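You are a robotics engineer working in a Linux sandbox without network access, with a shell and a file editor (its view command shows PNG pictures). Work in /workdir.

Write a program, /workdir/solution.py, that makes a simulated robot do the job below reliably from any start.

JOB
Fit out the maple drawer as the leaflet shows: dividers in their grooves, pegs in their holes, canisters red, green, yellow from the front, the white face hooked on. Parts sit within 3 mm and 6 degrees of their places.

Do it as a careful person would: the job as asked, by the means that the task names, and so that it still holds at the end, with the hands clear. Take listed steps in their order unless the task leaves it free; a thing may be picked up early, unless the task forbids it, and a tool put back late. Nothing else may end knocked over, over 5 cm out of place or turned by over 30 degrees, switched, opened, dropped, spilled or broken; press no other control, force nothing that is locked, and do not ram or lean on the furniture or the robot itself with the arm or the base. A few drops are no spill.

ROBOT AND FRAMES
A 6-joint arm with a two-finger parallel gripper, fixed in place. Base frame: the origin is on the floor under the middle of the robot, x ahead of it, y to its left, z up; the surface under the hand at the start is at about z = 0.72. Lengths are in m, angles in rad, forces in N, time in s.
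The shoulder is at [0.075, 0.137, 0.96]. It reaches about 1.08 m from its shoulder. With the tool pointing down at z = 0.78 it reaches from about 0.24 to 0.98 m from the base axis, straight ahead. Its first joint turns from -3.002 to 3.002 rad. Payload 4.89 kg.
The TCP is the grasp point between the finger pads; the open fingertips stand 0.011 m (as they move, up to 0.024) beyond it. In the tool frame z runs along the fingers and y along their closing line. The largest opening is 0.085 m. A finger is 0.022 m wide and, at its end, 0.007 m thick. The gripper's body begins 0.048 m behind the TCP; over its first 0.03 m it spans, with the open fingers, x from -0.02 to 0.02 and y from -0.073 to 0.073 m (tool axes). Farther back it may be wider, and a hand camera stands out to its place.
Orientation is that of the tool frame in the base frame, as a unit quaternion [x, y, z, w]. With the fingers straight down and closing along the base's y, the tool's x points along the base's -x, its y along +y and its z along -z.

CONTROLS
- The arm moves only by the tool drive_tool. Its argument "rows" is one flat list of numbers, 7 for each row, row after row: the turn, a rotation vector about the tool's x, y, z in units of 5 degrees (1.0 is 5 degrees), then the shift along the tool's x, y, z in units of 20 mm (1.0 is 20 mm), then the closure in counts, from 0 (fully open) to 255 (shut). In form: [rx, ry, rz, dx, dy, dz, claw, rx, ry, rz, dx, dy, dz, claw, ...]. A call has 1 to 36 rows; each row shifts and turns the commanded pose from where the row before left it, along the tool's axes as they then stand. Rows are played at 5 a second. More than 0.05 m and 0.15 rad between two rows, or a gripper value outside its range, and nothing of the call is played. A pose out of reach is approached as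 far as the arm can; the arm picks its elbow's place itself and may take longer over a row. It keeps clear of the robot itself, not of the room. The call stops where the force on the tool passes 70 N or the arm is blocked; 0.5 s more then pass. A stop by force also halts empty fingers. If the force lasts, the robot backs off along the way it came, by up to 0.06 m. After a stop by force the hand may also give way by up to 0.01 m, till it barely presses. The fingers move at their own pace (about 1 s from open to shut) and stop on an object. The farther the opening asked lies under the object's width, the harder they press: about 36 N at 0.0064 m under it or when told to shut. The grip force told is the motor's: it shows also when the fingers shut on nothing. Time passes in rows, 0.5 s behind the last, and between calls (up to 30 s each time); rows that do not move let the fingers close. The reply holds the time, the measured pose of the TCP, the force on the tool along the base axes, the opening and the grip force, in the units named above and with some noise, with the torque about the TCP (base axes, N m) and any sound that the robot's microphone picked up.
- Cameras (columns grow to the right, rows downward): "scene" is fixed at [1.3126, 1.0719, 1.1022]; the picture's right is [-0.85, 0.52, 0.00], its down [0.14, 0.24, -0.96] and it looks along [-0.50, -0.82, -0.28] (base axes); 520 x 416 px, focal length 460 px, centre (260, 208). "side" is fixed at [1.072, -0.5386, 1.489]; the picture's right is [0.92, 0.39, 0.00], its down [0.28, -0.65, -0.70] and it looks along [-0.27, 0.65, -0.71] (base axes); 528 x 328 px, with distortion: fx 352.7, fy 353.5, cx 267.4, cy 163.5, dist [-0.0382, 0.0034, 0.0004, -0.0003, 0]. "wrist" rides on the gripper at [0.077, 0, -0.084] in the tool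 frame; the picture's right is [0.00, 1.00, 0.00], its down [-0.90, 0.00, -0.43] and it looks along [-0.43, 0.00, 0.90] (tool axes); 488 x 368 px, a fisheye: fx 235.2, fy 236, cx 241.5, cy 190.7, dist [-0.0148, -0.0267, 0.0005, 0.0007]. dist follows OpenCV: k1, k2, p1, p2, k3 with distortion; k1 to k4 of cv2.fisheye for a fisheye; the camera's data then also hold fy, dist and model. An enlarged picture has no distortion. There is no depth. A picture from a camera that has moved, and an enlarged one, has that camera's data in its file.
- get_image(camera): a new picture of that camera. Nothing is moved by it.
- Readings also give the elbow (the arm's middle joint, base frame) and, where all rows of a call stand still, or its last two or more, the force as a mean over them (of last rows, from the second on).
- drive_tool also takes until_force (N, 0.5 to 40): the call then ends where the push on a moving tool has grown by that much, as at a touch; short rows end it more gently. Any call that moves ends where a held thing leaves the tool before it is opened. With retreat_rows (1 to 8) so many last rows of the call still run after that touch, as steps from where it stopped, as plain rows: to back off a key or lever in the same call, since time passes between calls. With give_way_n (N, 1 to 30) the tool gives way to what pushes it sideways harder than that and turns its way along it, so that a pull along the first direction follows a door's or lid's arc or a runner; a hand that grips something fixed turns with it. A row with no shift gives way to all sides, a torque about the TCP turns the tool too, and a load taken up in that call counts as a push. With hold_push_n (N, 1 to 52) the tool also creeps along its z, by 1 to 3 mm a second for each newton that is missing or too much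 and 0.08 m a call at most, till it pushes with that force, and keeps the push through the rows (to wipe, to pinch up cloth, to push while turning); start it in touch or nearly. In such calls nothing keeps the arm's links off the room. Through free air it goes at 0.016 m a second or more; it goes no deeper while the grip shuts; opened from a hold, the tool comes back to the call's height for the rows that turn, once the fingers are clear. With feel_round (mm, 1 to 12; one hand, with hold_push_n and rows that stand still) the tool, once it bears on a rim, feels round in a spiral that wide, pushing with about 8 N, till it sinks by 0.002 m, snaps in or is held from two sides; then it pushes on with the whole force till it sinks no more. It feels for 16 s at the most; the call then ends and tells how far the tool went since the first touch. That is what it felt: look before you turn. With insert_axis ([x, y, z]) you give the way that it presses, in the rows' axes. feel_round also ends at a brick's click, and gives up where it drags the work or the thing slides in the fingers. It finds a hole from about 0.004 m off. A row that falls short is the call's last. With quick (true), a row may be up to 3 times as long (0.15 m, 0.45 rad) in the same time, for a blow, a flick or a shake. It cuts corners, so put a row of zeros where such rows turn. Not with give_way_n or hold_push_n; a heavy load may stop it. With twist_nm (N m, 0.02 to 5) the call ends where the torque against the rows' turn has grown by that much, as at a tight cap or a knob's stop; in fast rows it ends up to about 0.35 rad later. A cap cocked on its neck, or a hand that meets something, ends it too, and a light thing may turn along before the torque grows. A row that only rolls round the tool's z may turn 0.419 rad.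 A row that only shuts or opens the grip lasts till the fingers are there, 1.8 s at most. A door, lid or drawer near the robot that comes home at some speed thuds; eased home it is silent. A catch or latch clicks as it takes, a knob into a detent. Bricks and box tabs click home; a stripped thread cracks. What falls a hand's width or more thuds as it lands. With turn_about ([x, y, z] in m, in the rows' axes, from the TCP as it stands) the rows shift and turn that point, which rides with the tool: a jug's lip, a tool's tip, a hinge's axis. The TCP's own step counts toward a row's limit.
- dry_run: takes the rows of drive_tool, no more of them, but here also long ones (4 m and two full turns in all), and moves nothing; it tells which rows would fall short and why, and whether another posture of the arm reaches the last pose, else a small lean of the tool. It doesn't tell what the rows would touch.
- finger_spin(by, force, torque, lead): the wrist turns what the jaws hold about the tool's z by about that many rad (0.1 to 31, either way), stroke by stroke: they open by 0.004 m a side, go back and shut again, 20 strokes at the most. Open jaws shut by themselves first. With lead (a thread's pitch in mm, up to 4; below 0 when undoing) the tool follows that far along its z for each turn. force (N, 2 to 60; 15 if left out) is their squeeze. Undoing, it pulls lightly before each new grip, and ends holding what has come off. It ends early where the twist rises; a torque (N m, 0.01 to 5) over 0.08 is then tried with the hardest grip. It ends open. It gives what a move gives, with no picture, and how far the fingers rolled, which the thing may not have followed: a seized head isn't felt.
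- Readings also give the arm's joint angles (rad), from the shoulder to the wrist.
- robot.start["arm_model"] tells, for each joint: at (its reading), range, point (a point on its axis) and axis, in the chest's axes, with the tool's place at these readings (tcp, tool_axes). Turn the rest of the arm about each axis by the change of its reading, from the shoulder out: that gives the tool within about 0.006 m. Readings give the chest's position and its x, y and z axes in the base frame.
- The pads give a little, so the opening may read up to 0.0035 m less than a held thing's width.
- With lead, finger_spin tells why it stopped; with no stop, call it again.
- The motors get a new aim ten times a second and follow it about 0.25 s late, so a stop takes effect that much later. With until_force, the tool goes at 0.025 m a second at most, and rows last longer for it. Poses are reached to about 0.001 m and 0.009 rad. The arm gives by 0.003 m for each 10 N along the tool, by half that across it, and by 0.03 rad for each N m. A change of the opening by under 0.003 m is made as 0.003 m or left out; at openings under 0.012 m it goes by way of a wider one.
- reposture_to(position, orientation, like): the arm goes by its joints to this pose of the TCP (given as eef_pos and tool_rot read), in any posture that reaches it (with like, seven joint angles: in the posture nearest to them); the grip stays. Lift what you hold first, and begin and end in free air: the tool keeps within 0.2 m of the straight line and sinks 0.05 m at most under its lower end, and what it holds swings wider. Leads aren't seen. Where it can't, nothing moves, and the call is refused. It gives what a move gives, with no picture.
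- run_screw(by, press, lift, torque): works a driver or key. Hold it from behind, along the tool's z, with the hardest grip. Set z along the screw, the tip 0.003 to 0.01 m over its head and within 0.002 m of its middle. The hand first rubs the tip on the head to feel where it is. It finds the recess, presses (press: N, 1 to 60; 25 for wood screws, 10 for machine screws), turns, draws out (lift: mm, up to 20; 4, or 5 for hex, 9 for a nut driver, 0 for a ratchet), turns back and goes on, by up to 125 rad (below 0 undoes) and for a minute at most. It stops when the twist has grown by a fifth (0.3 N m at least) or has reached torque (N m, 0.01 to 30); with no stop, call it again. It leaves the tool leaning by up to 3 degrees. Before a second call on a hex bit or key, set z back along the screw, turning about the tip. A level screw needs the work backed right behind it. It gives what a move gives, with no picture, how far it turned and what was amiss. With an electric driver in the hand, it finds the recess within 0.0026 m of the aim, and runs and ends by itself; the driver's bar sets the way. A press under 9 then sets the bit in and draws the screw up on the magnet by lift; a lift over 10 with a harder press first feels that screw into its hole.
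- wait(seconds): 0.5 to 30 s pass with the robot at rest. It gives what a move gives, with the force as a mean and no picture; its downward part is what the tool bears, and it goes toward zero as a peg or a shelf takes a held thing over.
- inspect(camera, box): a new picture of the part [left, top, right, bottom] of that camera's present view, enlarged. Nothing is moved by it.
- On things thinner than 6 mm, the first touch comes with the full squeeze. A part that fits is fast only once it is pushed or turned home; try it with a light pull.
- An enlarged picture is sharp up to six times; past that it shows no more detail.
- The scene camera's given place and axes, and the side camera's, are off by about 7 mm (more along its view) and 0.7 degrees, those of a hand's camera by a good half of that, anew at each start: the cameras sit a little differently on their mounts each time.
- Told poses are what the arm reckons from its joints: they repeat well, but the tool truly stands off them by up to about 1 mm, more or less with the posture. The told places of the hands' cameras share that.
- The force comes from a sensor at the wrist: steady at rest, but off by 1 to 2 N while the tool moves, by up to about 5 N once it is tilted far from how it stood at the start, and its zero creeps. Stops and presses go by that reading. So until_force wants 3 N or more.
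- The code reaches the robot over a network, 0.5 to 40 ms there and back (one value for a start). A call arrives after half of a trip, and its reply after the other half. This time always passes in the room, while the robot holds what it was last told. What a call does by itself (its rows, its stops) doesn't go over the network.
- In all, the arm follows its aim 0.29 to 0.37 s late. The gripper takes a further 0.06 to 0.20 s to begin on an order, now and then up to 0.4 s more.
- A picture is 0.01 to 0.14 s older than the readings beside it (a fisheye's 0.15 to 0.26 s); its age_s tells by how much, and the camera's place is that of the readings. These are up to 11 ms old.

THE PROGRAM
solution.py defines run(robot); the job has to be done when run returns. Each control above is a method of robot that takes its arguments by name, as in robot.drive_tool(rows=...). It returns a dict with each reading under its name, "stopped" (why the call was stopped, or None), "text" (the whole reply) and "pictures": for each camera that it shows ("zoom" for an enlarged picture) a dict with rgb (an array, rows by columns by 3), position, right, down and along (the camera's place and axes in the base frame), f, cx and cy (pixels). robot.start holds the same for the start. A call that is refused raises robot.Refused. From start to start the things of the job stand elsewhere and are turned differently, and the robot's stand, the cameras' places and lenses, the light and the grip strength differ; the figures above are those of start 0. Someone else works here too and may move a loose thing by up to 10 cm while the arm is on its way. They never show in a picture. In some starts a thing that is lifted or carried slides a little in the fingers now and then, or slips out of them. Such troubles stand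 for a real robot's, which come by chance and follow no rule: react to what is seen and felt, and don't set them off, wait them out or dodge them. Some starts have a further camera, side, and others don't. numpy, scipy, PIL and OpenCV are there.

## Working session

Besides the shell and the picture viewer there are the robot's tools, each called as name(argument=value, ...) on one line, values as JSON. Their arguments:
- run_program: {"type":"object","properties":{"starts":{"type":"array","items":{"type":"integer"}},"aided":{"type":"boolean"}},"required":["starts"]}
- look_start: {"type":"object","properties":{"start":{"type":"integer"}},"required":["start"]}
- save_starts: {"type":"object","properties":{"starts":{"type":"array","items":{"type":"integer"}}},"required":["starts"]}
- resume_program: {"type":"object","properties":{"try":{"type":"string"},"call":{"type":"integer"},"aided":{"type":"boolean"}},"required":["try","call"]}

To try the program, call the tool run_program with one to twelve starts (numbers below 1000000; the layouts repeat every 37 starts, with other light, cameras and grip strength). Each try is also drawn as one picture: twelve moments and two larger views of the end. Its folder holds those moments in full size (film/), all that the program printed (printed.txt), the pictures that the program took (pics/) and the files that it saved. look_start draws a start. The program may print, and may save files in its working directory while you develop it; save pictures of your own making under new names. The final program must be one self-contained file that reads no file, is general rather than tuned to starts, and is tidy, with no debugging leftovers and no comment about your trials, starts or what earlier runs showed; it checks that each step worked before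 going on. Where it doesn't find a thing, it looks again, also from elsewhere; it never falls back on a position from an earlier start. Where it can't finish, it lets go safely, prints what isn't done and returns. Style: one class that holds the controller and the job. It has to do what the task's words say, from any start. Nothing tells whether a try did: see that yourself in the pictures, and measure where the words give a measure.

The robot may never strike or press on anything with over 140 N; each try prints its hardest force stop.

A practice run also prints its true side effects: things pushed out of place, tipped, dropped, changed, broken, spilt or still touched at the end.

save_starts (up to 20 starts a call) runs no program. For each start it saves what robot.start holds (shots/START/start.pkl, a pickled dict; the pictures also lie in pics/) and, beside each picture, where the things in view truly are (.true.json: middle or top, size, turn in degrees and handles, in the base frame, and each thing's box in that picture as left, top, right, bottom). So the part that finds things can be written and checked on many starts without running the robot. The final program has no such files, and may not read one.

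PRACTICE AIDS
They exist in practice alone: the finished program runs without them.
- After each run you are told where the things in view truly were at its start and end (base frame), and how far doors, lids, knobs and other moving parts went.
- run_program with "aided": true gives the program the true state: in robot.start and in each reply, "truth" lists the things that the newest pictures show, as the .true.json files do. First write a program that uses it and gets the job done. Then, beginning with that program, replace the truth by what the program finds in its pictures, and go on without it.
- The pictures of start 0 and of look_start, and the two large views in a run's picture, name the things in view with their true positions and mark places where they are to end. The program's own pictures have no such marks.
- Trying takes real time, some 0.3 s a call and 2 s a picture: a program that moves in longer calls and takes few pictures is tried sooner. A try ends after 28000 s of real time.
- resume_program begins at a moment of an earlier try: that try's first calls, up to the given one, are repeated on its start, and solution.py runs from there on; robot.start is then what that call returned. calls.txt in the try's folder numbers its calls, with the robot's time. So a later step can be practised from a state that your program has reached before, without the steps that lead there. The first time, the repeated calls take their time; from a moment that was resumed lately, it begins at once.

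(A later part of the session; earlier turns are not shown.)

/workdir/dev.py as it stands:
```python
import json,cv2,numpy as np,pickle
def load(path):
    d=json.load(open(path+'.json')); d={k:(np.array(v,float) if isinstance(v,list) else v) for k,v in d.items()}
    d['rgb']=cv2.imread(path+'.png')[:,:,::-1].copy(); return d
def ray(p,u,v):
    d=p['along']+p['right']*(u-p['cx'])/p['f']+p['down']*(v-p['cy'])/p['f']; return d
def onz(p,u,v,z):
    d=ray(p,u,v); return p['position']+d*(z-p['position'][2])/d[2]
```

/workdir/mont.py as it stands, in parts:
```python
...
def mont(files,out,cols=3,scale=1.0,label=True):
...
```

View /workdir/view/a.png

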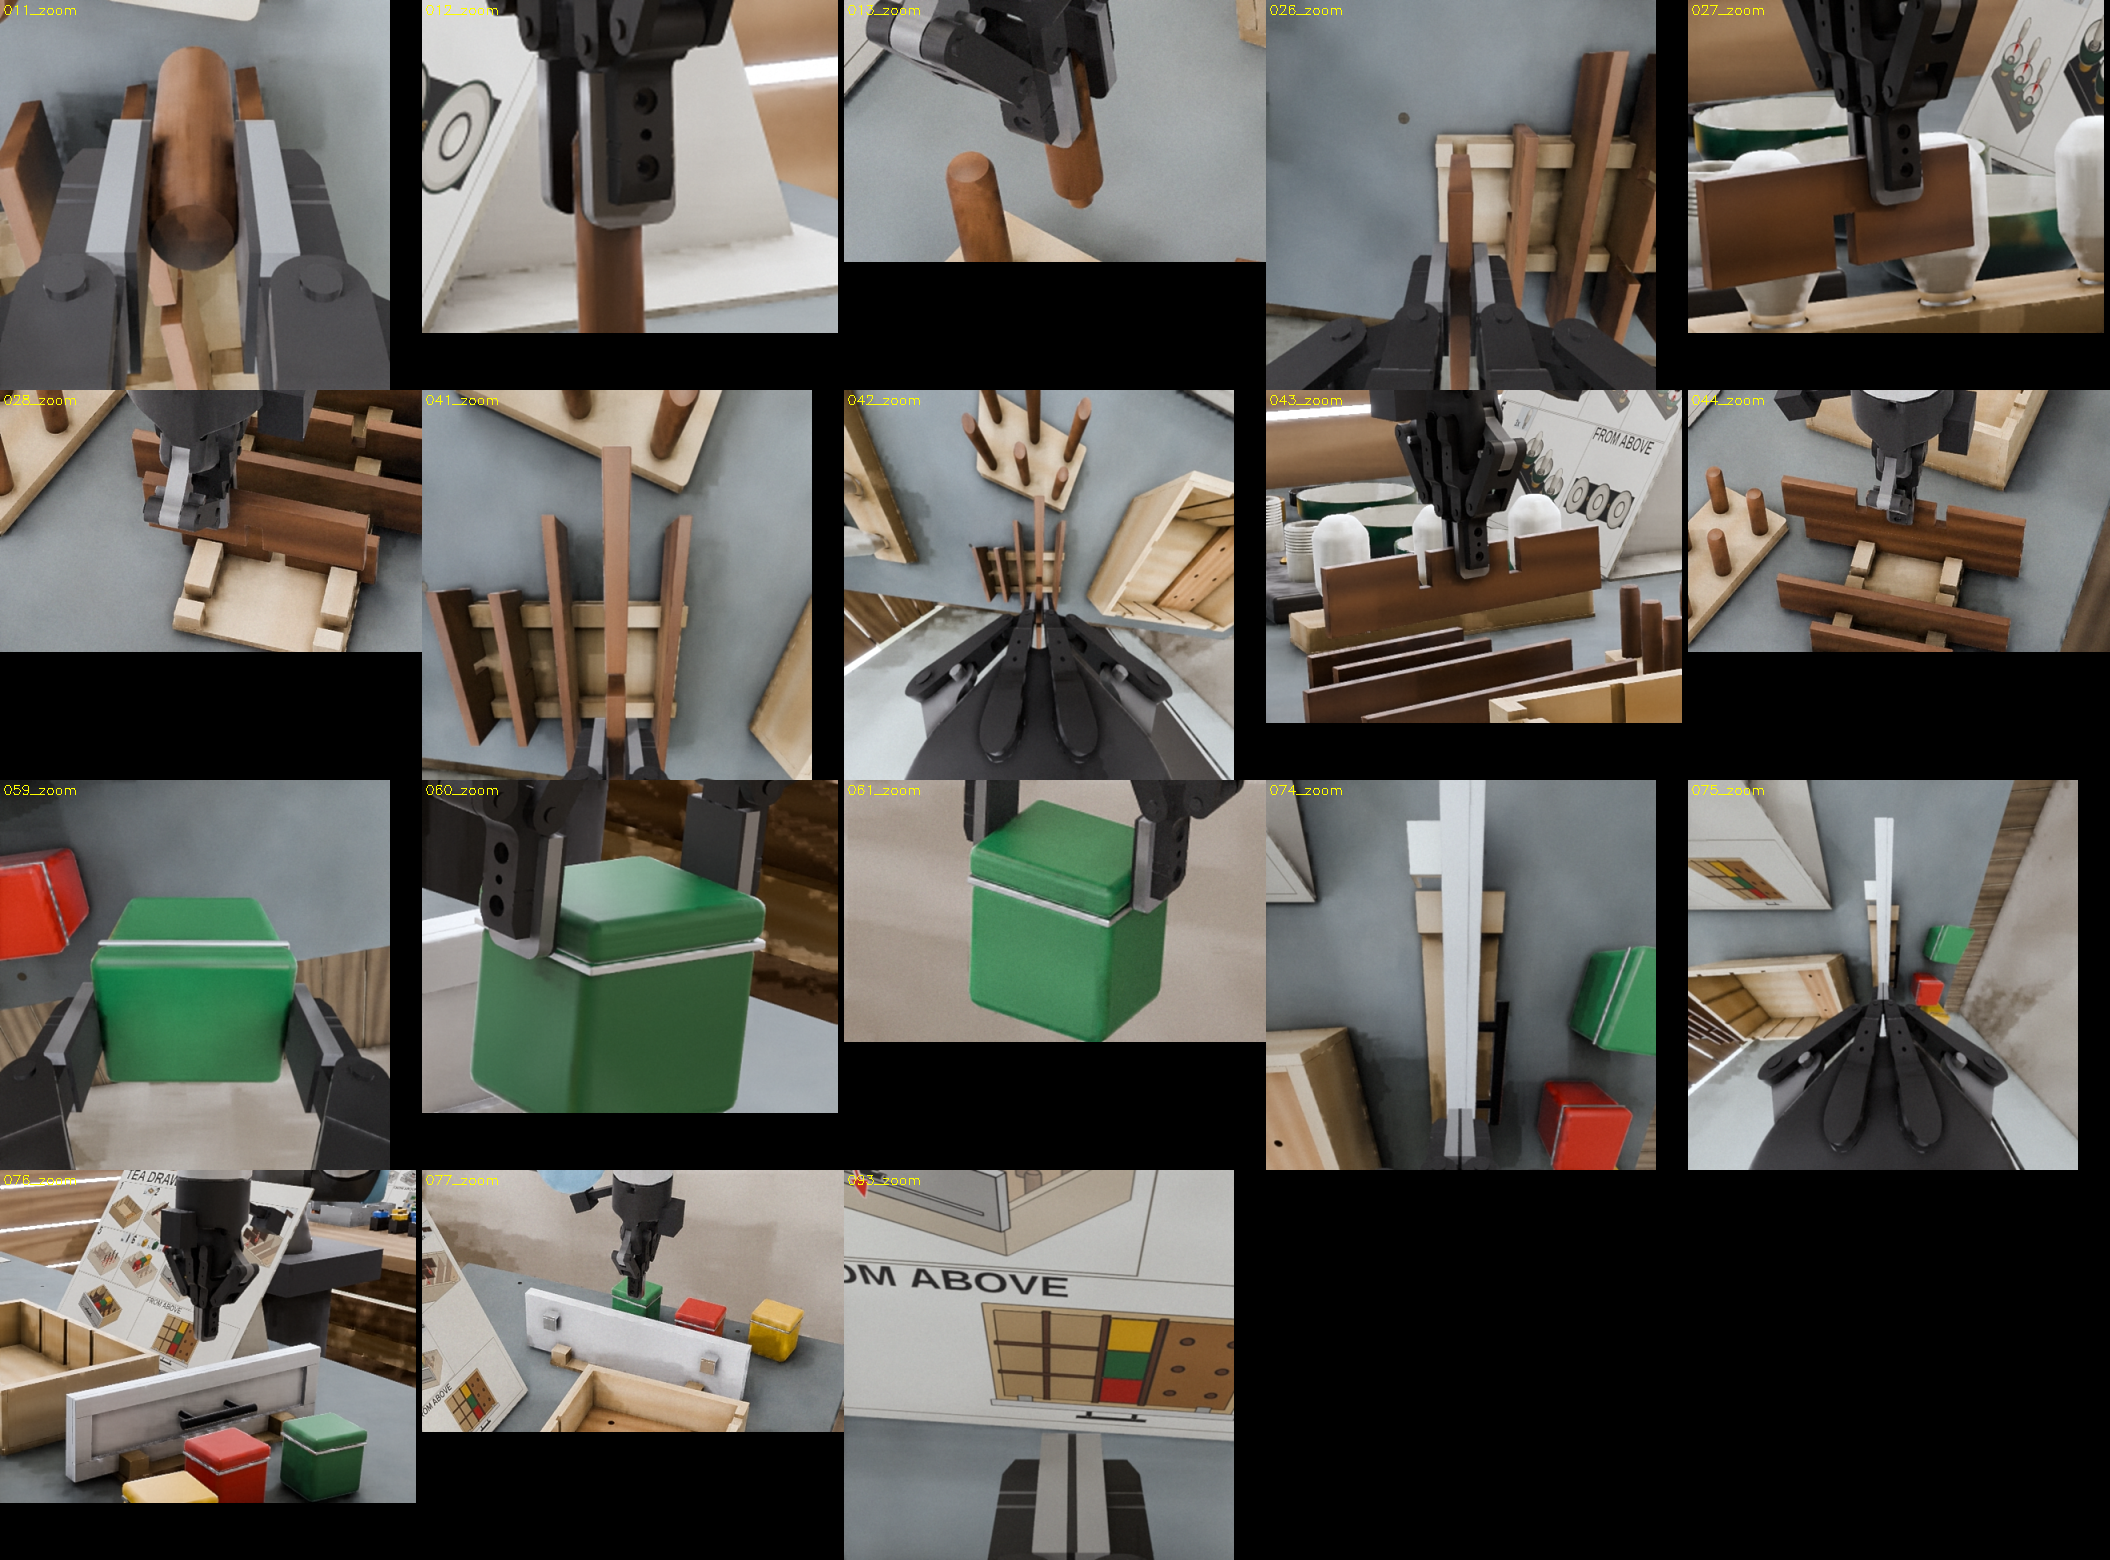

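```bash
cd /workdir && ls && cat lib0.py && cat efit.py && cat fit_drawer.py
```

```text
dev.py
efit.py
f2.py
f3.py
fit_drawer.py
fit_rest.py
lib0.py
mont.py
pics
reach.py
runs
shots
solution.py
start0
tab.py
tab2.py
view
import numpy as np, cv2, time
from scipy.spatial.transform import Rotation as Rot
DOWN=np.array([[-1.,0,0],[0,1,0],[0,0,-1]])
def rz(a): return Rot.from_rotvec([0,0,a]).as_matrix()
def ry(a): return Rot.from_rotvec([0,a,0]).as_matrix()
def rx(a): return Rot.from_rotvec([a,0,0]).as_matrix()
def tool(az,tilt=0,roll=0):
    return rz(np.radians(az))@ry(-np.radians(tilt))@DOWN@rz(np.radians(roll))
class Arm:
    def __init__(s,robot):
        s.robot=robot; s.claw=0; s.take(robot.start); w=robot.start['pictures']['wrist']; s.lens=w
        s.mp=s.R.T@(w['position']-s.p); s.mR=s.R.T@np.column_stack([w['right'],w['down'],w['along']])
    def take(s,r):
        s.r=r; s.p=np.array(r['eef_pos']); s.R=Rot.from_quat(r['tool_rot']).as_matrix(); s.F=np.array(r.get('mean force',r['contact_force']))
        if r['stopped']: print('STOP',r['stopped'])
        return r
    def rows(s,p,R,step=0.04,turn=0.13):
        rv=Rot.from_matrix(s.R.T@R).as_rotvec(); d=p-s.p
        n=int(max(1,np.ceil(max(np.linalg.norm(d)/step,np.linalg.norm(rv)/turn))))
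        out=[];Rk=s.R
        for k in range(n):
            out+=list(rv/n/np.radians(5))+list(Rk.T@d/n/0.02)+[s.claw]; Rk=Rk@Rot.from_rotvec(rv/n).as_matrix()
        return [float(x) for x in out]
    def go(s,p,R=None,still=2,step=0.04,**k):
        rows=s.rows(np.array(p,float),s.R if R is None else R,step)+[0,0,0,0,0,0,s.claw]*still
        while rows:
            s.take(s.robot.drive_tool(rows=rows[:252],**k)); rows=rows[252:]
            if s.r['stopped']: break
        return s.r
    def grip(s,w):
        s.claw=float(np.clip((0.0853-w)/0.000335,0,255)); return s.take(s.robot.drive_tool(rows=[0,0,0,0,0,0,s.claw]))
    def cam_to(s,target,dist,R):
        s.go(np.array(target)-R@(s.mp+dist*s.mR[:,2]),R)
    def look(s,c,h):
        C=s.R@s.mR; o=s.p+s.R@s.mp; x=C.T@(np.array(c)-o)
        P=np.array([x+[a*h,b*h,0] for a,b in [(1,0),(-1,0),(0,1),(0,-1)]])
        L=s.lens; th=np.arctan2(np.hypot(P[:,0],P[:,1]),P[:,2]); td=th*(1+L['dist'][0]*th**2+L['dist'][1]*th**4)
        uv=P[:,:2]/np.hypot(P[:,0],P[:,1])[:,None]*td[:,None]*L['f']+[L['cx'],L['cy']]
        box=[max(0,uv[:,0].min()),max(0,uv[:,1].min()),min(488,uv[:,0].max()),min(368,uv[:,1].max())]
        return s.robot.inspect(camera='wrist',box=[int(round(b)) for b in box])['pictures']['zoom']
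import numpy as np, cv2
from scipy.spatial.transform import Rotation as Rot
def se3(v):
    T=np.eye(4); T[:3,:3]=Rot.from_rotvec(v[3:]).as_matrix(); T[:3,3]=v[:3]; return T
def camT(p):
    T=np.eye(4); T[:3,:3]=Rot.from_matrix(np.column_stack([p['right'],p['down'],p['along']])).as_matrix(); T[:3,3]=p['position']; return T
def app(T,X): return X@T[:3,:3].T+T[:3,3]
def proj(p,Xc): return Xc[...,:2]/Xc[...,2:]*p['f']+[p['cx']-.5,p['cy']-.5]
def loop(P,closed=True):
    P=np.array(P,float); return [(P[i],P[(i+1)%len(P)]) for i in range(len(P)-(not closed))]
def circle(c,r,n=12):
    a=np.arange(n)*2*np.pi/n; c=np.array(c); u=np.c_[np.cos(a),np.sin(a),0*a]; t=np.c_[-np.sin(a),np.cos(a),0*a]*r*.2
    return [(c+r*u[i]-t[i],c+r*u[i]+t[i]) for i in range(n)]
def hidden(o,X,boxes):
    if not len(boxes): return np.zeros(len(X),bool)
    B=np.array(boxes); d=(X-o)[:,None]; d=np.where(abs(d)<1e-9,1e-9,d)
    a=(B[None,:,0]+2e-4-o)/d; b=(B[None,:,1]-2e-4-o)/d
    lo=np.minimum(a,b).max(2); hi=np.maximum(a,b).min(2)
    return ((lo<hi)&(lo<1)&(hi>0)).any(1)
def search(img,uv,n,R,pol):
    s=np.arange(-2*R-2,2*R+3)*.5; t=np.c_[-n[:,1],n[:,0]]
    prof=0
    for k in (-1,0,1):
        P=((uv+k*t)[:,None]+s[None,:,None]*n[:,None]).astype(np.float32)
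        prof=prof+cv2.remap(img,P[...,0],P[...,1],cv2.INTER_CUBIC,borderMode=cv2.BORDER_REPLICATE)/3
    dd=prof[:,2:]-prof[:,:-2]; g=np.linalg.norm(dd,axis=2); s=s[1:-1]; g=g*np.where(dd.sum(2)*pol[:,None]>0,.1,1)
    i=1+np.argmax(g[:,1:-1],1); j=np.arange(len(uv))
    a,b,c=g[j,i-1],g[j,i],g[j,i+1]; ok=(b>=a)&(b>=c)
    return s[i]+.25*np.clip((a-c)/np.minimum(a-2*b+c,-1e-6),-1,1),b*ok
FINGERS=[((-.013,.038,-.06),(.013,.075,.014)),((-.013,-.075,-.06),(.013,-.038,.014)),((-.04,-.075,-.2),(.04,.075,-.045))]
def bundle(model,par,free,pics,Tobj,he,mount,freehe=True,viewsig=0,out=None,Rs=(10,6,4,3,2,2,2),freepose=range(6),fingers=FINGERS):
    par=dict(par); nv=len(pics); groups=sorted(set(p['group'] for p in pics)); gi=[groups.index(p['group']) for p in pics]
    x=np.r_[[par[k] for k in free],np.zeros(6),he,np.zeros(6*len(groups))]; nf=len(free)
    def unpack(x): return {**par,**dict(zip(free,x[:nf]))},Tobj@se3(x[nf:nf+6]),x[nf+6:nf+12],x[nf+12:].reshape(-1,6)
    imgs=[cv2.GaussianBlur(p['rgb'].astype(np.float32),(0,0),.6) for p in pics]; C=[camT(p) for p in pics]
    sig=np.r_[np.full(nf,.01),[.05 if i in freepose else 1e-7 for i in range(6)],[.004]*3+[.007]*3 if freehe else [1e-7]*6,np.tile([viewsig+1e-7]*3+[viewsig*2+1e-7]*3,len(groups))]; x0=x.copy()
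    for R in Rs:
        P,T,h,V=unpack(x); E,B,pol=model(P); E=np.array(E); pol=np.array(pol); obs=[]
        for k,p in enumerate(pics):
            M=np.linalg.inv(C[k]@se3(h)@se3(V[gi[k]]))@T; Ec=app(M,E); L=np.linalg.norm(np.diff(proj(p,Ec),axis=1)[:,0],axis=1)
            n=np.clip(L//5,1,150).astype(int); e=np.repeat(np.arange(len(E)),n); t=np.concatenate([(np.arange(m)+.5)/m for m in n])
            X=E[e,0]+t[:,None]*(E[e,1]-E[e,0]); Xc=app(M,X); uv=proj(p,Xc); d=proj(p,app(M,X+1e-3*(E[e,1]-E[e,0])))-uv; d/=np.linalg.norm(d,axis=1)[:,None]; nn=np.c_[-d[:,1],d[:,0]]
            ok=(uv>R+2).all(1)&(uv<485-R).all(1)&(Xc[:,2]>0)&~hidden(np.linalg.inv(M)[:3,3],X,B)&~hidden(mount[:3,3],app(mount,Xc),fingers)
            e,t,uv,nn=e[ok],t[ok],uv[ok],nn[ok]
            if not len(e): obs.append((e,t,uv,nn,t)); continue
            off,g=search(imgs[k],uv,nn,R,pol[e]); obs.append((e,t,uv+off[:,None]*nn,nn,np.clip((g-4)/20,0,1)))
        def res(x):
            P,T,h,V=unpack(x); E=np.array(model(P)[0]); r=[]
            for k,(e,t,uv,nn,w) in enumerate(obs):
                M=np.linalg.inv(C[k]@se3(h)@se3(V[gi[k]]))@T
                r.append(((proj(pics[k],app(M,E[e,0]+t[:,None]*(E[e,1]-E[e,0])))-uv)*nn).sum(1))
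            return np.concatenate(r)
        r=res(x); J=np.array([(res(x+1e-6*np.eye(len(x))[i])-r)/1e-6 for i in range(len(x))]).T; w0=np.concatenate([o[4] for o in obs]); dx=np.zeros(len(x))
        for it in range(8):
            w=w0/(1+((r+J@dx)/(R/5))**2)**(1 if it<4 else 2); H=J.T@(J*w[:,None])+np.diag(1/sig**2); dx=-np.linalg.solve(H,J.T@(w*r)+(x-x0)/sig**2)
        x=x+dx; rr=r+J@dx
    P,T,h,V=unpack(x); sd=np.sqrt(np.diag(np.linalg.inv(H)))
    print('rms',np.sqrt((w*rr**2).sum()/w.sum()).round(3),'inl',(abs(rr)<.7)[w0>.3].mean().round(2),'n',len(rr))
    print({k:(round(float(P[k])*1000,2),round(float(s)*1000,2)) for k,s in zip(free,sd)})
    print('pose',T[:3,3].round(4),np.degrees(Rot.from_matrix(T[:3,:3]).as_rotvec()).round(2),'he',(h*1000).round(2),'sd',(sd[nf+6:nf+12]*1000).round(2))
    if viewsig: print((V*1000).round(2))
    if out:
        from mont import mont
        ims=[];E=np.array(model(P)[0])
        for k,(e,t,uv,nn,w) in enumerate(obs):
            im=cv2.resize(pics[k]['rgb'][:,:,::-1].copy(),None,fx=1.5,fy=1.5,interpolation=cv2.INTER_CUBIC); M=np.linalg.inv(C[k]@se3(h)@se3(V[gi[k]]))@T
            q=proj(pics[k],app(M,E[e,0]+t[:,None]*(E[e,1]-E[e,0]))); r=((q-uv)*nn).sum(1)
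            for a,b,c in zip(q,r,w): cv2.circle(im,tuple(int(round(z*8)) for z in (a+.5)*1.5-.5),9,(255,0,0) if c<.2 else (0,200,0) if abs(b)<.7 else (0,0,255),-1,cv2.LINE_AA,3)
            ims.append(im)
        mont([ims[i] for i in out[1]],out[0],2)
    return P,T,h
from dev import *; from efit import *
log=pickle.load(open('runs/006_start0/log.pkl','rb'))
mount=np.eye(4); T=np.eye(4); T[:3,:3]=log[0]['R']; T[:3,3]=log[0]['p']; mount=np.linalg.inv(T)@camT(log[0]['pic'])
for l in log: l['pic']['group']=tuple(l['p'])
def drawer(P):
    g=lambda *a:[P[k] for k in a]
    X,Y,xi,yl,yr,gw,gd,nw,nd=g('X','Y','xi','yl','yr','gw','gd','nw','nd'); H=.078; F=P['F']; E=[]
    gs=g('g1','g2','g3'); ss=g('s1','s2'); ny=P['ny']
    E+=loop([(X,-ny-nw/2,H),(X,-Y,H),(-X,-Y,H),(-X,Y,H),(X,Y,H),(X,ny+nw/2,H),(xi,ny+nw/2,H),(xi,yr,H),(-xi,yr,H)]+[q for y in gs[::-1] for q in [(-xi,y+gw/2,H),(-xi-gd,y+gw/2,H),(-xi-gd,y-gw/2,H),(-xi,y-gw/2,H)]]+[(-xi,yl,H)]+[q for x in ss for q in [(x-gw/2,yl,H),(x-gw/2,yl-gd,H),(x+gw/2,yl-gd,H),(x+gw/2,yl,H)]]+[(xi,yl,H),(xi,-ny-nw/2,H)])
    E+=loop([(X,ny-nw/2,H),(X,-ny+nw/2,H),(xi,-ny+nw/2,H)]+[q for y in gs for q in [(xi,y-gw/2,H),(xi+gd,y-gw/2,H),(xi+gd,y+gw/2,H),(xi,y+gw/2,H)]]+[(xi,ny-nw/2,H)])
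    pol=[-1]*len(E)
    for s in(-1,1): E+=loop([(X,s*ny-nw/2,H),(X,s*ny-nw/2,H-nd),(X,s*ny+nw/2,H-nd),(X,s*ny+nw/2,H)],False)
    pol+=[0]*6+[-1]*72
    for x in(-P['hx'],0,P['hx']):
        for y in g('h1','h2'): E+=circle((x+P['hx0'],y,P['B']),P['hr'])
    E+=[((-xi,P['by'],P['B']),(xi,P['by'],P['B']))]+loop([(xi,gs[2]-.01,F),(xi,yl,F),(-xi,yl,F),(-xi,gs[2]-.01,F)],False)
    for s in(-1,1):
        for y in gs:
            for d in(-1,1): E+=[((s*xi,y+d*gw/2,H),(s*xi,y+d*gw/2,F))]
    for x in ss:
        for d in(-1,1): E+=[((x+d*gw/2,yl,H),(x+d*gw/2,yl,F))]
    B=[((-X,-Y,0),(-xi-gd,Y,H)),((xi+gd,-Y,0),(X,Y,H-nd)),((xi+gd,-ny+nw/2,0),(X,ny-nw/2,H)),((-X,-Y,0),(X,yl-gd,H)),((-X,yr,0),(X,Y,H)),((-X,P['by'],0),(X,Y,P['B']))]
    ys=[yl]+[y+d*gw/2 for y in gs for d in(-1,1)]+[yr]
    for a,b in zip(ys[::2],ys[1::2]): B+=[((-X,a,0),(-xi,b,H)),((xi,max(a,-ny+nw/2),0),(X,min(b,ny-nw/2),H))]
    xs=[-X]+[x+d*gw/2 for x in ss for d in(-1,1)]+[X]
    for a,b in zip(xs[::2],xs[1::2]): B+=[((a,-Y,0),(b,yl,H))]
    return E,B,pol+[0]*(len(E)-len(pol))
if __name__=='__main__':
    par={k:v/1000 for k,v in dict(X=114,Y=165,xi=102,yl=-153,yr=153,gw=9.2,gd=4,nw=22,nd=6,F=7,B=18,g1=-94.5,g2=-27.2,g3=37,s1=-34.5,s2=34.5,ny=124,hx=63,hx0=0,h1=70.2,h2=125.3,hr=4.4,by=42.6).items()}
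    pics=[l['pic'] for l in log[:18]]; T=se3(np.array([.817,.23,.7205,0,0,0]))
    P,T,h=bundle(drawer,par,[],[pics[i] for i in(0,7,14,15,16,17)],T,np.array([.3,3.9,-6,-6.4,-1.4,0])/1000,mount,Rs=(8,8,5,3,2))
    P,T,h=bundle(drawer,P,list(par),pics,T,h,mount,Rs=(8,5,3,2,2),out=('view/a.png',[0,15,1,6]))
    P['X']=.114; P,T,h=bundle(drawer,P,list(par)[1:],pics,T,h,mount,Rs=(3,2,2),viewsig=.0005)
```

```bash
cd /workdir && cat reach.py && cat dev.py && cat mont.py && cat solution.py && ls runs shots/0 shots/0/pics
```

```text
import json,numpy as np
from scipy.spatial.transform import Rotation as Rot
BASE=np.array([0.06,0,0.96]); L1,L2=0.425,0.392
def arm(R,p,flip=1):
    z=R[:,2]; W=p-0.242*z-BASE
    r=np.hypot(*W[:2]); q1=np.arctan2(W[1],W[0])-np.arcsin(0.133/r)
    e=np.array([np.cos(q1),np.sin(q1),0]); n=np.array([-e[1],e[0],0]); up=np.array([0,0,1.])
    a=np.cross(z,n); a=flip*a/np.linalg.norm(a)
    W1=W-0.1*a; s,h=W1@e,W1[2]; d=np.hypot(s,h)
    if d>L1+L2-0.001: return None
    el=np.arctan2(h,s)+np.arccos((L1**2+d*d-L2**2)/(2*L1*d))
    E=L1*(np.cos(el)*e+np.sin(el)*up); W1p=s*e+h*up
    return [(BASE+0.138*n,BASE+E+0.138*n,0.05),(BASE+E+0.15*n,BASE+E+0.0*n,0.058),(BASE+E+0.007*n,BASE+W1p+0.007*n,0.04),(BASE+W1p,BASE+W1p+0.133*n,0.045),(BASE+W1p+0.133*n,BASE+W,0.045),(BASE+W,BASE+W+0.14*z,0.045)],np.pi-np.arccos((L1**2+L2**2-d*d)/(2*L1*L2))
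def leafpts(c,yaw):
    u=np.array([np.cos(yaw),np.sin(yaw),0]); f=np.array([u[1],-u[0],0])
    S,T=np.meshgrid(np.linspace(-.21,.21,43),np.linspace(0,1,14))
    return (np.array([c[0],c[1],0])+S.reshape(-1,1)*u+(-0.05+0.146*T.reshape(-1,1))*f+np.array([0,0,1])*(0.985-0.265*T.reshape(-1,1)))
def clear(links,P):
    m=9
    for a,b,r in links:
        t=np.clip((P-a)@(b-a)/((b-a)@(b-a)),0,1); m=min(m,np.linalg.norm(P-a-t[:,None]*(b-a),axis=1).min()-r)
    return m
def tool(az,tilt):
    R0=np.array([[-1,0,0],[0,1,0],[0,0,-1.]])
    return Rot.from_euler('z',az).as_matrix()@Rot.from_euler('y',-tilt).as_matrix()@R0
if __name__=='__main__':
  for s in range(37):
    T={}
    for c in ['side','scene','wrist']:
        for t in json.load(open(f'shots/{s}/pics/000_{c}.true.json'))['things']: T[t['name']]=t
    if 'leaflet' not in T: continue
    P=leafpts(T['leaflet']['centre'],np.radians(T['leaflet']['yaw'])); Y=np.array(T['yellow canister']['centre'])
    az0=np.arctan2(Y[1],Y[0]-.06); out=[]
    for back,z in [(0,0.77),(0.02,0.78),(0.035,0.785)]:
        best=(-1,0,0)
        for daz in range(-20,40,10):
          for tilt in range(0,75,5):
            az=az0+np.radians(daz); p=np.array([Y[0]-back*np.cos(az),Y[1]-back*np.sin(az),z])
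            k=arm(tool(az,np.radians(tilt)),p)
            if k: best=max(best,(round(clear(k[0],P),3),tilt,daz))
        out.append(best)
    print(s,'r %.3f'%np.hypot(Y[0]-.06,Y[1]),[(float(a),b,c) for a,b,c in out])
import json,cv2,numpy as np,pickle
def load(path):
    d=json.load(open(path+'.json')); d={k:(np.array(v,float) if isinstance(v,list) else v) for k,v in d.items()}
    d['rgb']=cv2.imread(path+'.png')[:,:,::-1].copy(); return d
def ray(p,u,v):
    d=p['along']+p['right']*(u-p['cx'])/p['f']+p['down']*(v-p['cy'])/p['f']; return d
def onz(p,u,v,z):
    d=ray(p,u,v); return p['position']+d*(z-p['position'][2])/d[2]
import cv2,sys,numpy as np
def mont(files,out,cols=3,scale=1.0,label=True):
    ims=[]
    for f in files:
        im=cv2.imread(f) if isinstance(f,str) else f
        if scale!=1: im=cv2.resize(im,None,fx=scale,fy=scale,interpolation=cv2.INTER_CUBIC if scale>1 else cv2.INTER_AREA)
        if label and isinstance(f,str): cv2.putText(im,f.split('/')[-1][:-4],(3,14),0,0.45,(0,255,255),1)
        ims.append(im)
    h=max(i.shape[0] for i in ims); w=max(i.shape[1] for i in ims)
    rows=(len(ims)+cols-1)//cols
    M=np.zeros((rows*h,cols*w,3),np.uint8)
    for k,i in enumerate(ims): M[k//cols*h:k//cols*h+i.shape[0],k%cols*w:k%cols*w+i.shape[1]]=i
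    cv2.imwrite(out,M)
if __name__=='__main__':
    mont(sys.argv[4:],sys.argv[1],int(sys.argv[2]),float(sys.argv[3]))
import numpy as np, cv2, time
from scipy.spatial.transform import Rotation as Rot
DOWN=np.array([[-1.,0,0],[0,1,0],[0,0,-1]])
def rz(a): return Rot.from_rotvec([0,0,a]).as_matrix()
def ry(a): return Rot.from_rotvec([0,a,0]).as_matrix()
def rx(a): return Rot.from_rotvec([a,0,0]).as_matrix()
def tool(az,tilt=0,roll=0):
    return rz(np.radians(az))@ry(-np.radians(tilt))@DOWN@rz(np.radians(roll))
class Arm:
    def __init__(s,robot):
        s.robot=robot; s.claw=0; s.take(robot.start); w=robot.start['pictures']['wrist']; s.lens=w
        s.mp=s.R.T@(w['position']-s.p); s.mR=s.R.T@np.column_stack([w['right'],w['down'],w['along']])
    def take(s,r):
        s.r=r; s.p=np.array(r['eef_pos']); s.R=Rot.from_quat(r['tool_rot']).as_matrix(); s.F=np.array(r.get('mean force',r['contact_force']))
        if r['stopped']: print('STOP',r['stopped'])
        return r
    def rows(s,p,R,step=0.04,turn=0.13):
        rv=Rot.from_matrix(s.R.T@R).as_rotvec(); d=p-s.p
        n=int(max(1,np.ceil(max(np.linalg.norm(d)/step,np.linalg.norm(rv)/turn))))
        out=[];Rk=s.R
        for k in range(n):
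            out+=list(rv/n/np.radians(5))+list(Rk.T@d/n/0.02)+[s.claw]; Rk=Rk@Rot.from_rotvec(rv/n).as_matrix()
        return [float(x) for x in out]
    def go(s,p,R=None,still=2,step=0.04,**k):
        rows=s.rows(np.array(p,float),s.R if R is None else R,step)+[0,0,0,0,0,0,s.claw]*still
        while rows:
            s.take(s.robot.drive_tool(rows=rows[:252],**k)); rows=rows[252:]
            if s.r['stopped']: break
        return s.r
    def grip(s,w):
        s.claw=float(np.clip((0.0853-w)/0.000335,0,255)); return s.take(s.robot.drive_tool(rows=[0,0,0,0,0,0,s.claw]))
    def cam_to(s,target,dist,R):
        s.go(np.array(target)-R@(s.mp+dist*s.mR[:,2]),R)
    def look(s,c,h):
        C=s.R@s.mR; o=s.p+s.R@s.mp; x=C.T@(np.array(c)-o)
        P=np.array([x+[a*h,b*h,0] for a,b in [(1,0),(-1,0),(0,1),(0,-1)]])
        L=s.lens; th=np.arctan2(np.hypot(P[:,0],P[:,1]),P[:,2]); td=th*(1+L['dist'][0]*th**2+L['dist'][1]*th**4)
        uv=P[:,:2]/np.hypot(P[:,0],P[:,1])[:,None]*td[:,None]*L['f']+[L['cx'],L['cy']]
        box=[max(0,uv[:,0].min()),max(0,uv[:,1].min()),min(488,uv[:,0].max()),min(368,uv[:,1].max())]
        return s.robot.inspect(camera='wrist',box=[int(round(b)) for b in box])['pictures']['zoom']
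def run(robot):
    import pickle
    A=Arm(robot); log=[]
    def rec(p,name): log.append(dict(p=A.p,R=A.R,w=A.r['gripper_width'],pic=p,name=name))
    def ext(cam,c,h,name):
        L=robot.start['pictures'][cam]; x=np.array([L['right'],L['down'],L['along']])@(np.array(c)-L['position']); u=x[:2]/x[2]*L['f']+[L['cx'],L['cy']]; k=h/x[2]*L['f']
        rec(robot.inspect(camera=cam,box=[int(u[0]-k),int(u[1]-k),int(u[0]+k),int(u[1]+k)])['pictures']['zoom'],name)
    def box(b,name): rec(robot.inspect(camera='wrist',box=b)['pictures']['zoom'],name)
    def pick(p,R,w,name,lift,boxes,h):
        p=np.array(p); A.go([p[0],p[1],.92],R); A.grip(w); A.go(p,step=.02); print(name,'down',A.p,A.F); A.grip(0); A.go(A.p); print('shut',A.r['gripper_width'],A.r['grip_force'],A.F,A.r['torque'])
        A.go(p+[0,0,lift],step=.01); print('up',A.r['gripper_width'],A.F,A.r['torque'])
        for b in boxes: box(b,name)
        ext('scene',A.p-[0,0,.03],h,name); ext('side',A.p-[0,0,.03],h,name)
        A.go(p+[0,0,.001],step=.008,until_force=6,still=0); print('back',A.p,A.F); A.grip(w); A.go([p[0],p[1],.92])
    A.go([.6,.08,1.06]); A.go([.75,0,1.0])
    pick([.730,-.080,.794],tool(0),.03,'peg',.08,[[200,170,284,290]],.04)
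    pick([.9-.024*np.cos(.174),-.201-.024*np.sin(.174),.775],tool(10),.022,'short',.09,[[150,60,334,300]],.07)
    pick([.880,-.083,.775],tool(10),.022,'long',.09,[[150,0,334,260],[60,0,424,330]],.11)
    A.go([.73,.3,.95],tool(0))
    pick([.691,.625,.790],tool(-11+90),.08,'can',.09,[[130,110,354,300]],.05)
    pick([.731,.495,.829],tool(-3.6),.035,'face',.09,[[150,0,334,260],[60,0,424,330]],.18)
    pickle.dump(log,open('log.pkl','wb'))
    A.go([.80,.33,.9],tool(0)); A.grip(0); A.go([.80,.365,.812]); A.go([.80,.39,.812],step=.002,until_force=12,still=0); print('push',A.p,A.F); A.go(A.p); print(A.p,A.F); A.go([.80,.365,.812]); A.go([.8,.36,.95])
    A.cam_to([.58,.27,.77],.2,tool(0,-25)); rec(A.look([.575,.26,.765],.06),'leaf'); pickle.dump(log,open('log.pkl','wb'))
runs:
002_start1
004_start0
005_start0
006_start0
007_start0
007_start34
007_start37
007_start7
008_start0

shots/0:
pics
start.pkl

shots/0/pics:
000_scene.json
000_scene.png
000_scene.true.json
000_side.json
000_side.png
000_side.true.json
000_wrist.json
000_wrist.png
000_wrist.true.json
```

View /workdir/start0/pics/000_scene.png

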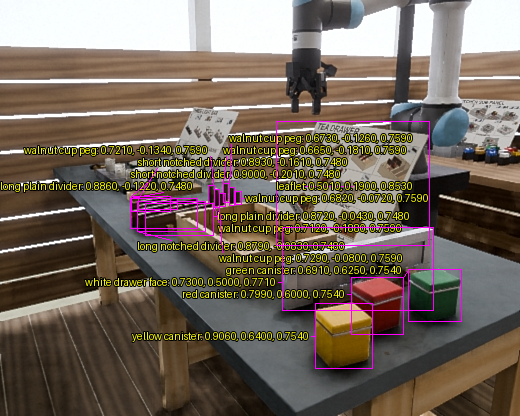

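```bash
cd /workdir && ls view runs/007_start0 runs/007_start0/pics runs/006_start0/pics | head -150; cat tab2.py; cat shots/0/pics/000_side.true.json | head -60
```

```text
runs/006_start0/pics:
000_scene.json
000_scene.png
000_side.json
000_side.png
000_wrist.json
000_wrist.png
003_zoom.json
003_zoom.png
004_zoom.json
004_zoom.png
005_zoom.json
005_zoom.png
006_zoom.json
006_zoom.png
007_zoom.json
007_zoom.png
008_zoom.json
008_zoom.png
009_zoom.json
009_zoom.png
012_zoom.json
012_zoom.png
013_zoom.json
013_zoom.png
014_zoom.json
014_zoom.png
015_zoom.json
015_zoom.png
016_zoom.json
016_zoom.png
017_zoom.json
017_zoom.png
018_zoom.json
018_zoom.png
020_zoom.json
020_zoom.png
023_zoom.json
023_zoom.png
025_zoom.json
025_zoom.png
030_zoom.json
030_zoom.png
034_zoom.json
034_zoom.png
037_zoom.json
037_zoom.png
038_zoom.json
038_zoom.png
039_zoom.json
039_zoom.png
041_zoom.json
041_zoom.png
045_zoom.json
045_zoom.png
046_zoom.json
046_zoom.png
047_zoom.json
047_zoom.png
050_zoom.json
050_zoom.png
051_zoom.json
051_zoom.png
052_zoom.json
052_zoom.png
054_zoom.json
054_zoom.png
055_zoom.json
055_zoom.png
056_zoom.json
056_zoom.png

runs/007_start0:
calls.txt
film
film.png
log.pkl
pics
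printed.txt
solution.py

runs/007_start0/pics:
000_scene.json
000_scene.png
000_side.json
000_side.png
000_wrist.json
000_wrist.png
003_zoom.json
003_zoom.png
006_zoom.json
006_zoom.png
008_zoom.json
008_zoom.png
011_zoom.json
011_zoom.png

view:
a.png
b.png
c.png
s0_scene.png
s0_side.png
s0_wrist.png
sides.png
wrists.png
import json,pickle,glob,numpy as np
sizes=set()
for s in range(37):
    T={}
    for c in ['side','scene','wrist']:
        th=json.load(open(f'shots/{s}/pics/000_{c}.true.json'))['things']
        for t in th: T[(t['name'],tuple(t['centre']))]=t; sizes.add((t['name'],tuple(t['size']),tuple(t['foot_top_z']),t['tilt']))
    D=sorted([t for k,t in T.items() if 'divider' in k[0]],key=lambda t:-t['centre'][1])
    r=lambda t:np.hypot(t['centre'][0]-0.06,t['centre'][1])
    g=lambda n:[t for k,t in T.items() if n in k[0]]
    print(s,''.join({'long n':'N','long p':'P','short ':'s'}[t['name'][:6]] for t in D),'rmax div %.3f'%max(map(r,D)),'Y %.3f R %.3f G %.3f face %.3f'%tuple(r(g(n)[0]) for n in ['yellow','red','green','face']))
for x in sorted(sizes): print(x)
{"time_s": 0.0, "things": [{"name": "long notched divider", "centre": [0.879, -0.083, 0.748], "size": [0.008, 0.207, 0.045], "yaw": 100.0, "tilt": 0, "foot_top_z": [0.726, 0.771], "box": [226, 217, 310, 245]}, {"name": "long plain divider", "centre": [0.872, -0.043, 0.748], "size": [0.008, 0.207, 0.045], "yaw": 100.0, "tilt": 0, "foot_top_z": [0.726, 0.771], "box": [231, 205, 312, 231]}, {"name": "long plain divider", "centre": [0.886, -0.122, 0.748], "size": [0.008, 0.207, 0.045], "yaw": 100.0, "tilt": 0, "foot_top_z": [0.726, 0.771], "box": [221, 230, 308, 259]}, {"name": "short notched divider", "centre": [0.9, -0.201, 0.748], "size": [0.008, 0.122, 0.045], "yaw": 100.0, "tilt": 0, "foot_top_z": [0.726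, 0.771], "box": [229, 263, 282, 287]}, {"name": "short notched divider", "centre": [0.893, -0.161, 0.748], "size": [0.008, 0.122, 0.045], "yaw": 100.0, "tilt": 0, "foot_top_z": [0.726, 0.771], "box": [234, 247, 286, 271]}, {"name": "walnut cup peg", "centre": [0.712, -0.188, 0.759], "size": [0.016, 0.016, 0.066], "yaw": 81.0, "tilt": 0, "foot_top_z": [0.725, 0.792], "box": [181, 230, 191, 247]}, {"name": "walnut cup peg", "centre": [0.665, -0.181, 0.759], "size": [0.016, 0.016, 0.066], "yaw": 81.0, "tilt": 0, "foot_top_z": [0.725, 0.792], "box": [166, 220, 176, 239]}, {"name": "walnut cup peg", "centre": [0.721, -0.134, 0.759], "size": [0.016, 0.016, 0.066], "yaw": 81.0, "tilt": 0, "foot_top_z": [0.725, 0.792], "box": [196, 214, 205, 231]}, {"name": "walnut cup peg", "centre": [0.673, -0.126, 0.759], "size": [0.016, 0.016, 0.066], "yaw": 81.0, "tilt": 0, "foot_top_z": [0.725, 0.792], "box": [181, 205, 191, 223]}, {"name": "walnut cup peg", "centre": [0.729, -0.08, 0.759], "size": [0.016, 0.016, 0.066], "yaw": 81.0, "tilt": 0, "foot_top_z": [0.725, 0.792], "box": [210, 199, 219, 216]}, {"name": "walnut cup peg", "centre": [0.682, -0.072, 0.759], "size": [0.016, 0.016, 0.066], "yaw": 81.0, "tilt": 0, "foot_top_z": [0.725, 0.792], "box": [195, 191, 205, 209]}, {"name": "red canister", "centre": [0.799, 0.6, 0.754], "size": [0.052, 0.064, 0.068], "yaw": 86.0, "tilt": 0, "foot_top_z": [0.72, 0.788], "box": [308, 71, 329, 86]}, {"name": "green canister", "centre": [0.691, 0.625, 0.754], "size": [0.052, 0.064, 0.068], "yaw": 79.0, "tilt": 0, "foot_top_z": [0.72, 0.788], "box": [283, 61, 304, 80]}, {"name": "yellow canister", "centre": [0.906, 0.64, 0.754], "size": [0.052, 0.064, 0.068], "yaw": 80.0, "tilt": 0, "foot_top_z": [0.72, 0.788], "box": [338, 71, 360, 96]}, {"name": "white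 drawer face", "centre": [0.73, 0.5, 0.771], "size": [0.34, 0.06, 0.09], "yaw": 177.0, "tilt": 0, "foot_top_z": [0.726, 0.816], "box": [249, 66, 339, 112]}, {"name": "leaflet", "centre": [0.501, 0.19, 0.853], "size": [0.42, 0.193, 0.265], "yaw": 87.0, "tilt": 0, "foot_top_z": [0.72, 0.985], "box": [113, 30, 250, 187]}]}
```

```bash
cd /workdir && python3 - <<'E'
import pickle,cv2
from mont import mont
ims=[]
for s in (0,34,37,7):
    log,tr=pickle.load(open(f'runs/007_start{s}/log.pkl','rb'))
    for l in log: ims.append(l['pic']['rgb'][:,:,::-1].copy())
mont(ims,'view/a.png',4,0.9)
E
```

```text
(no output)
```

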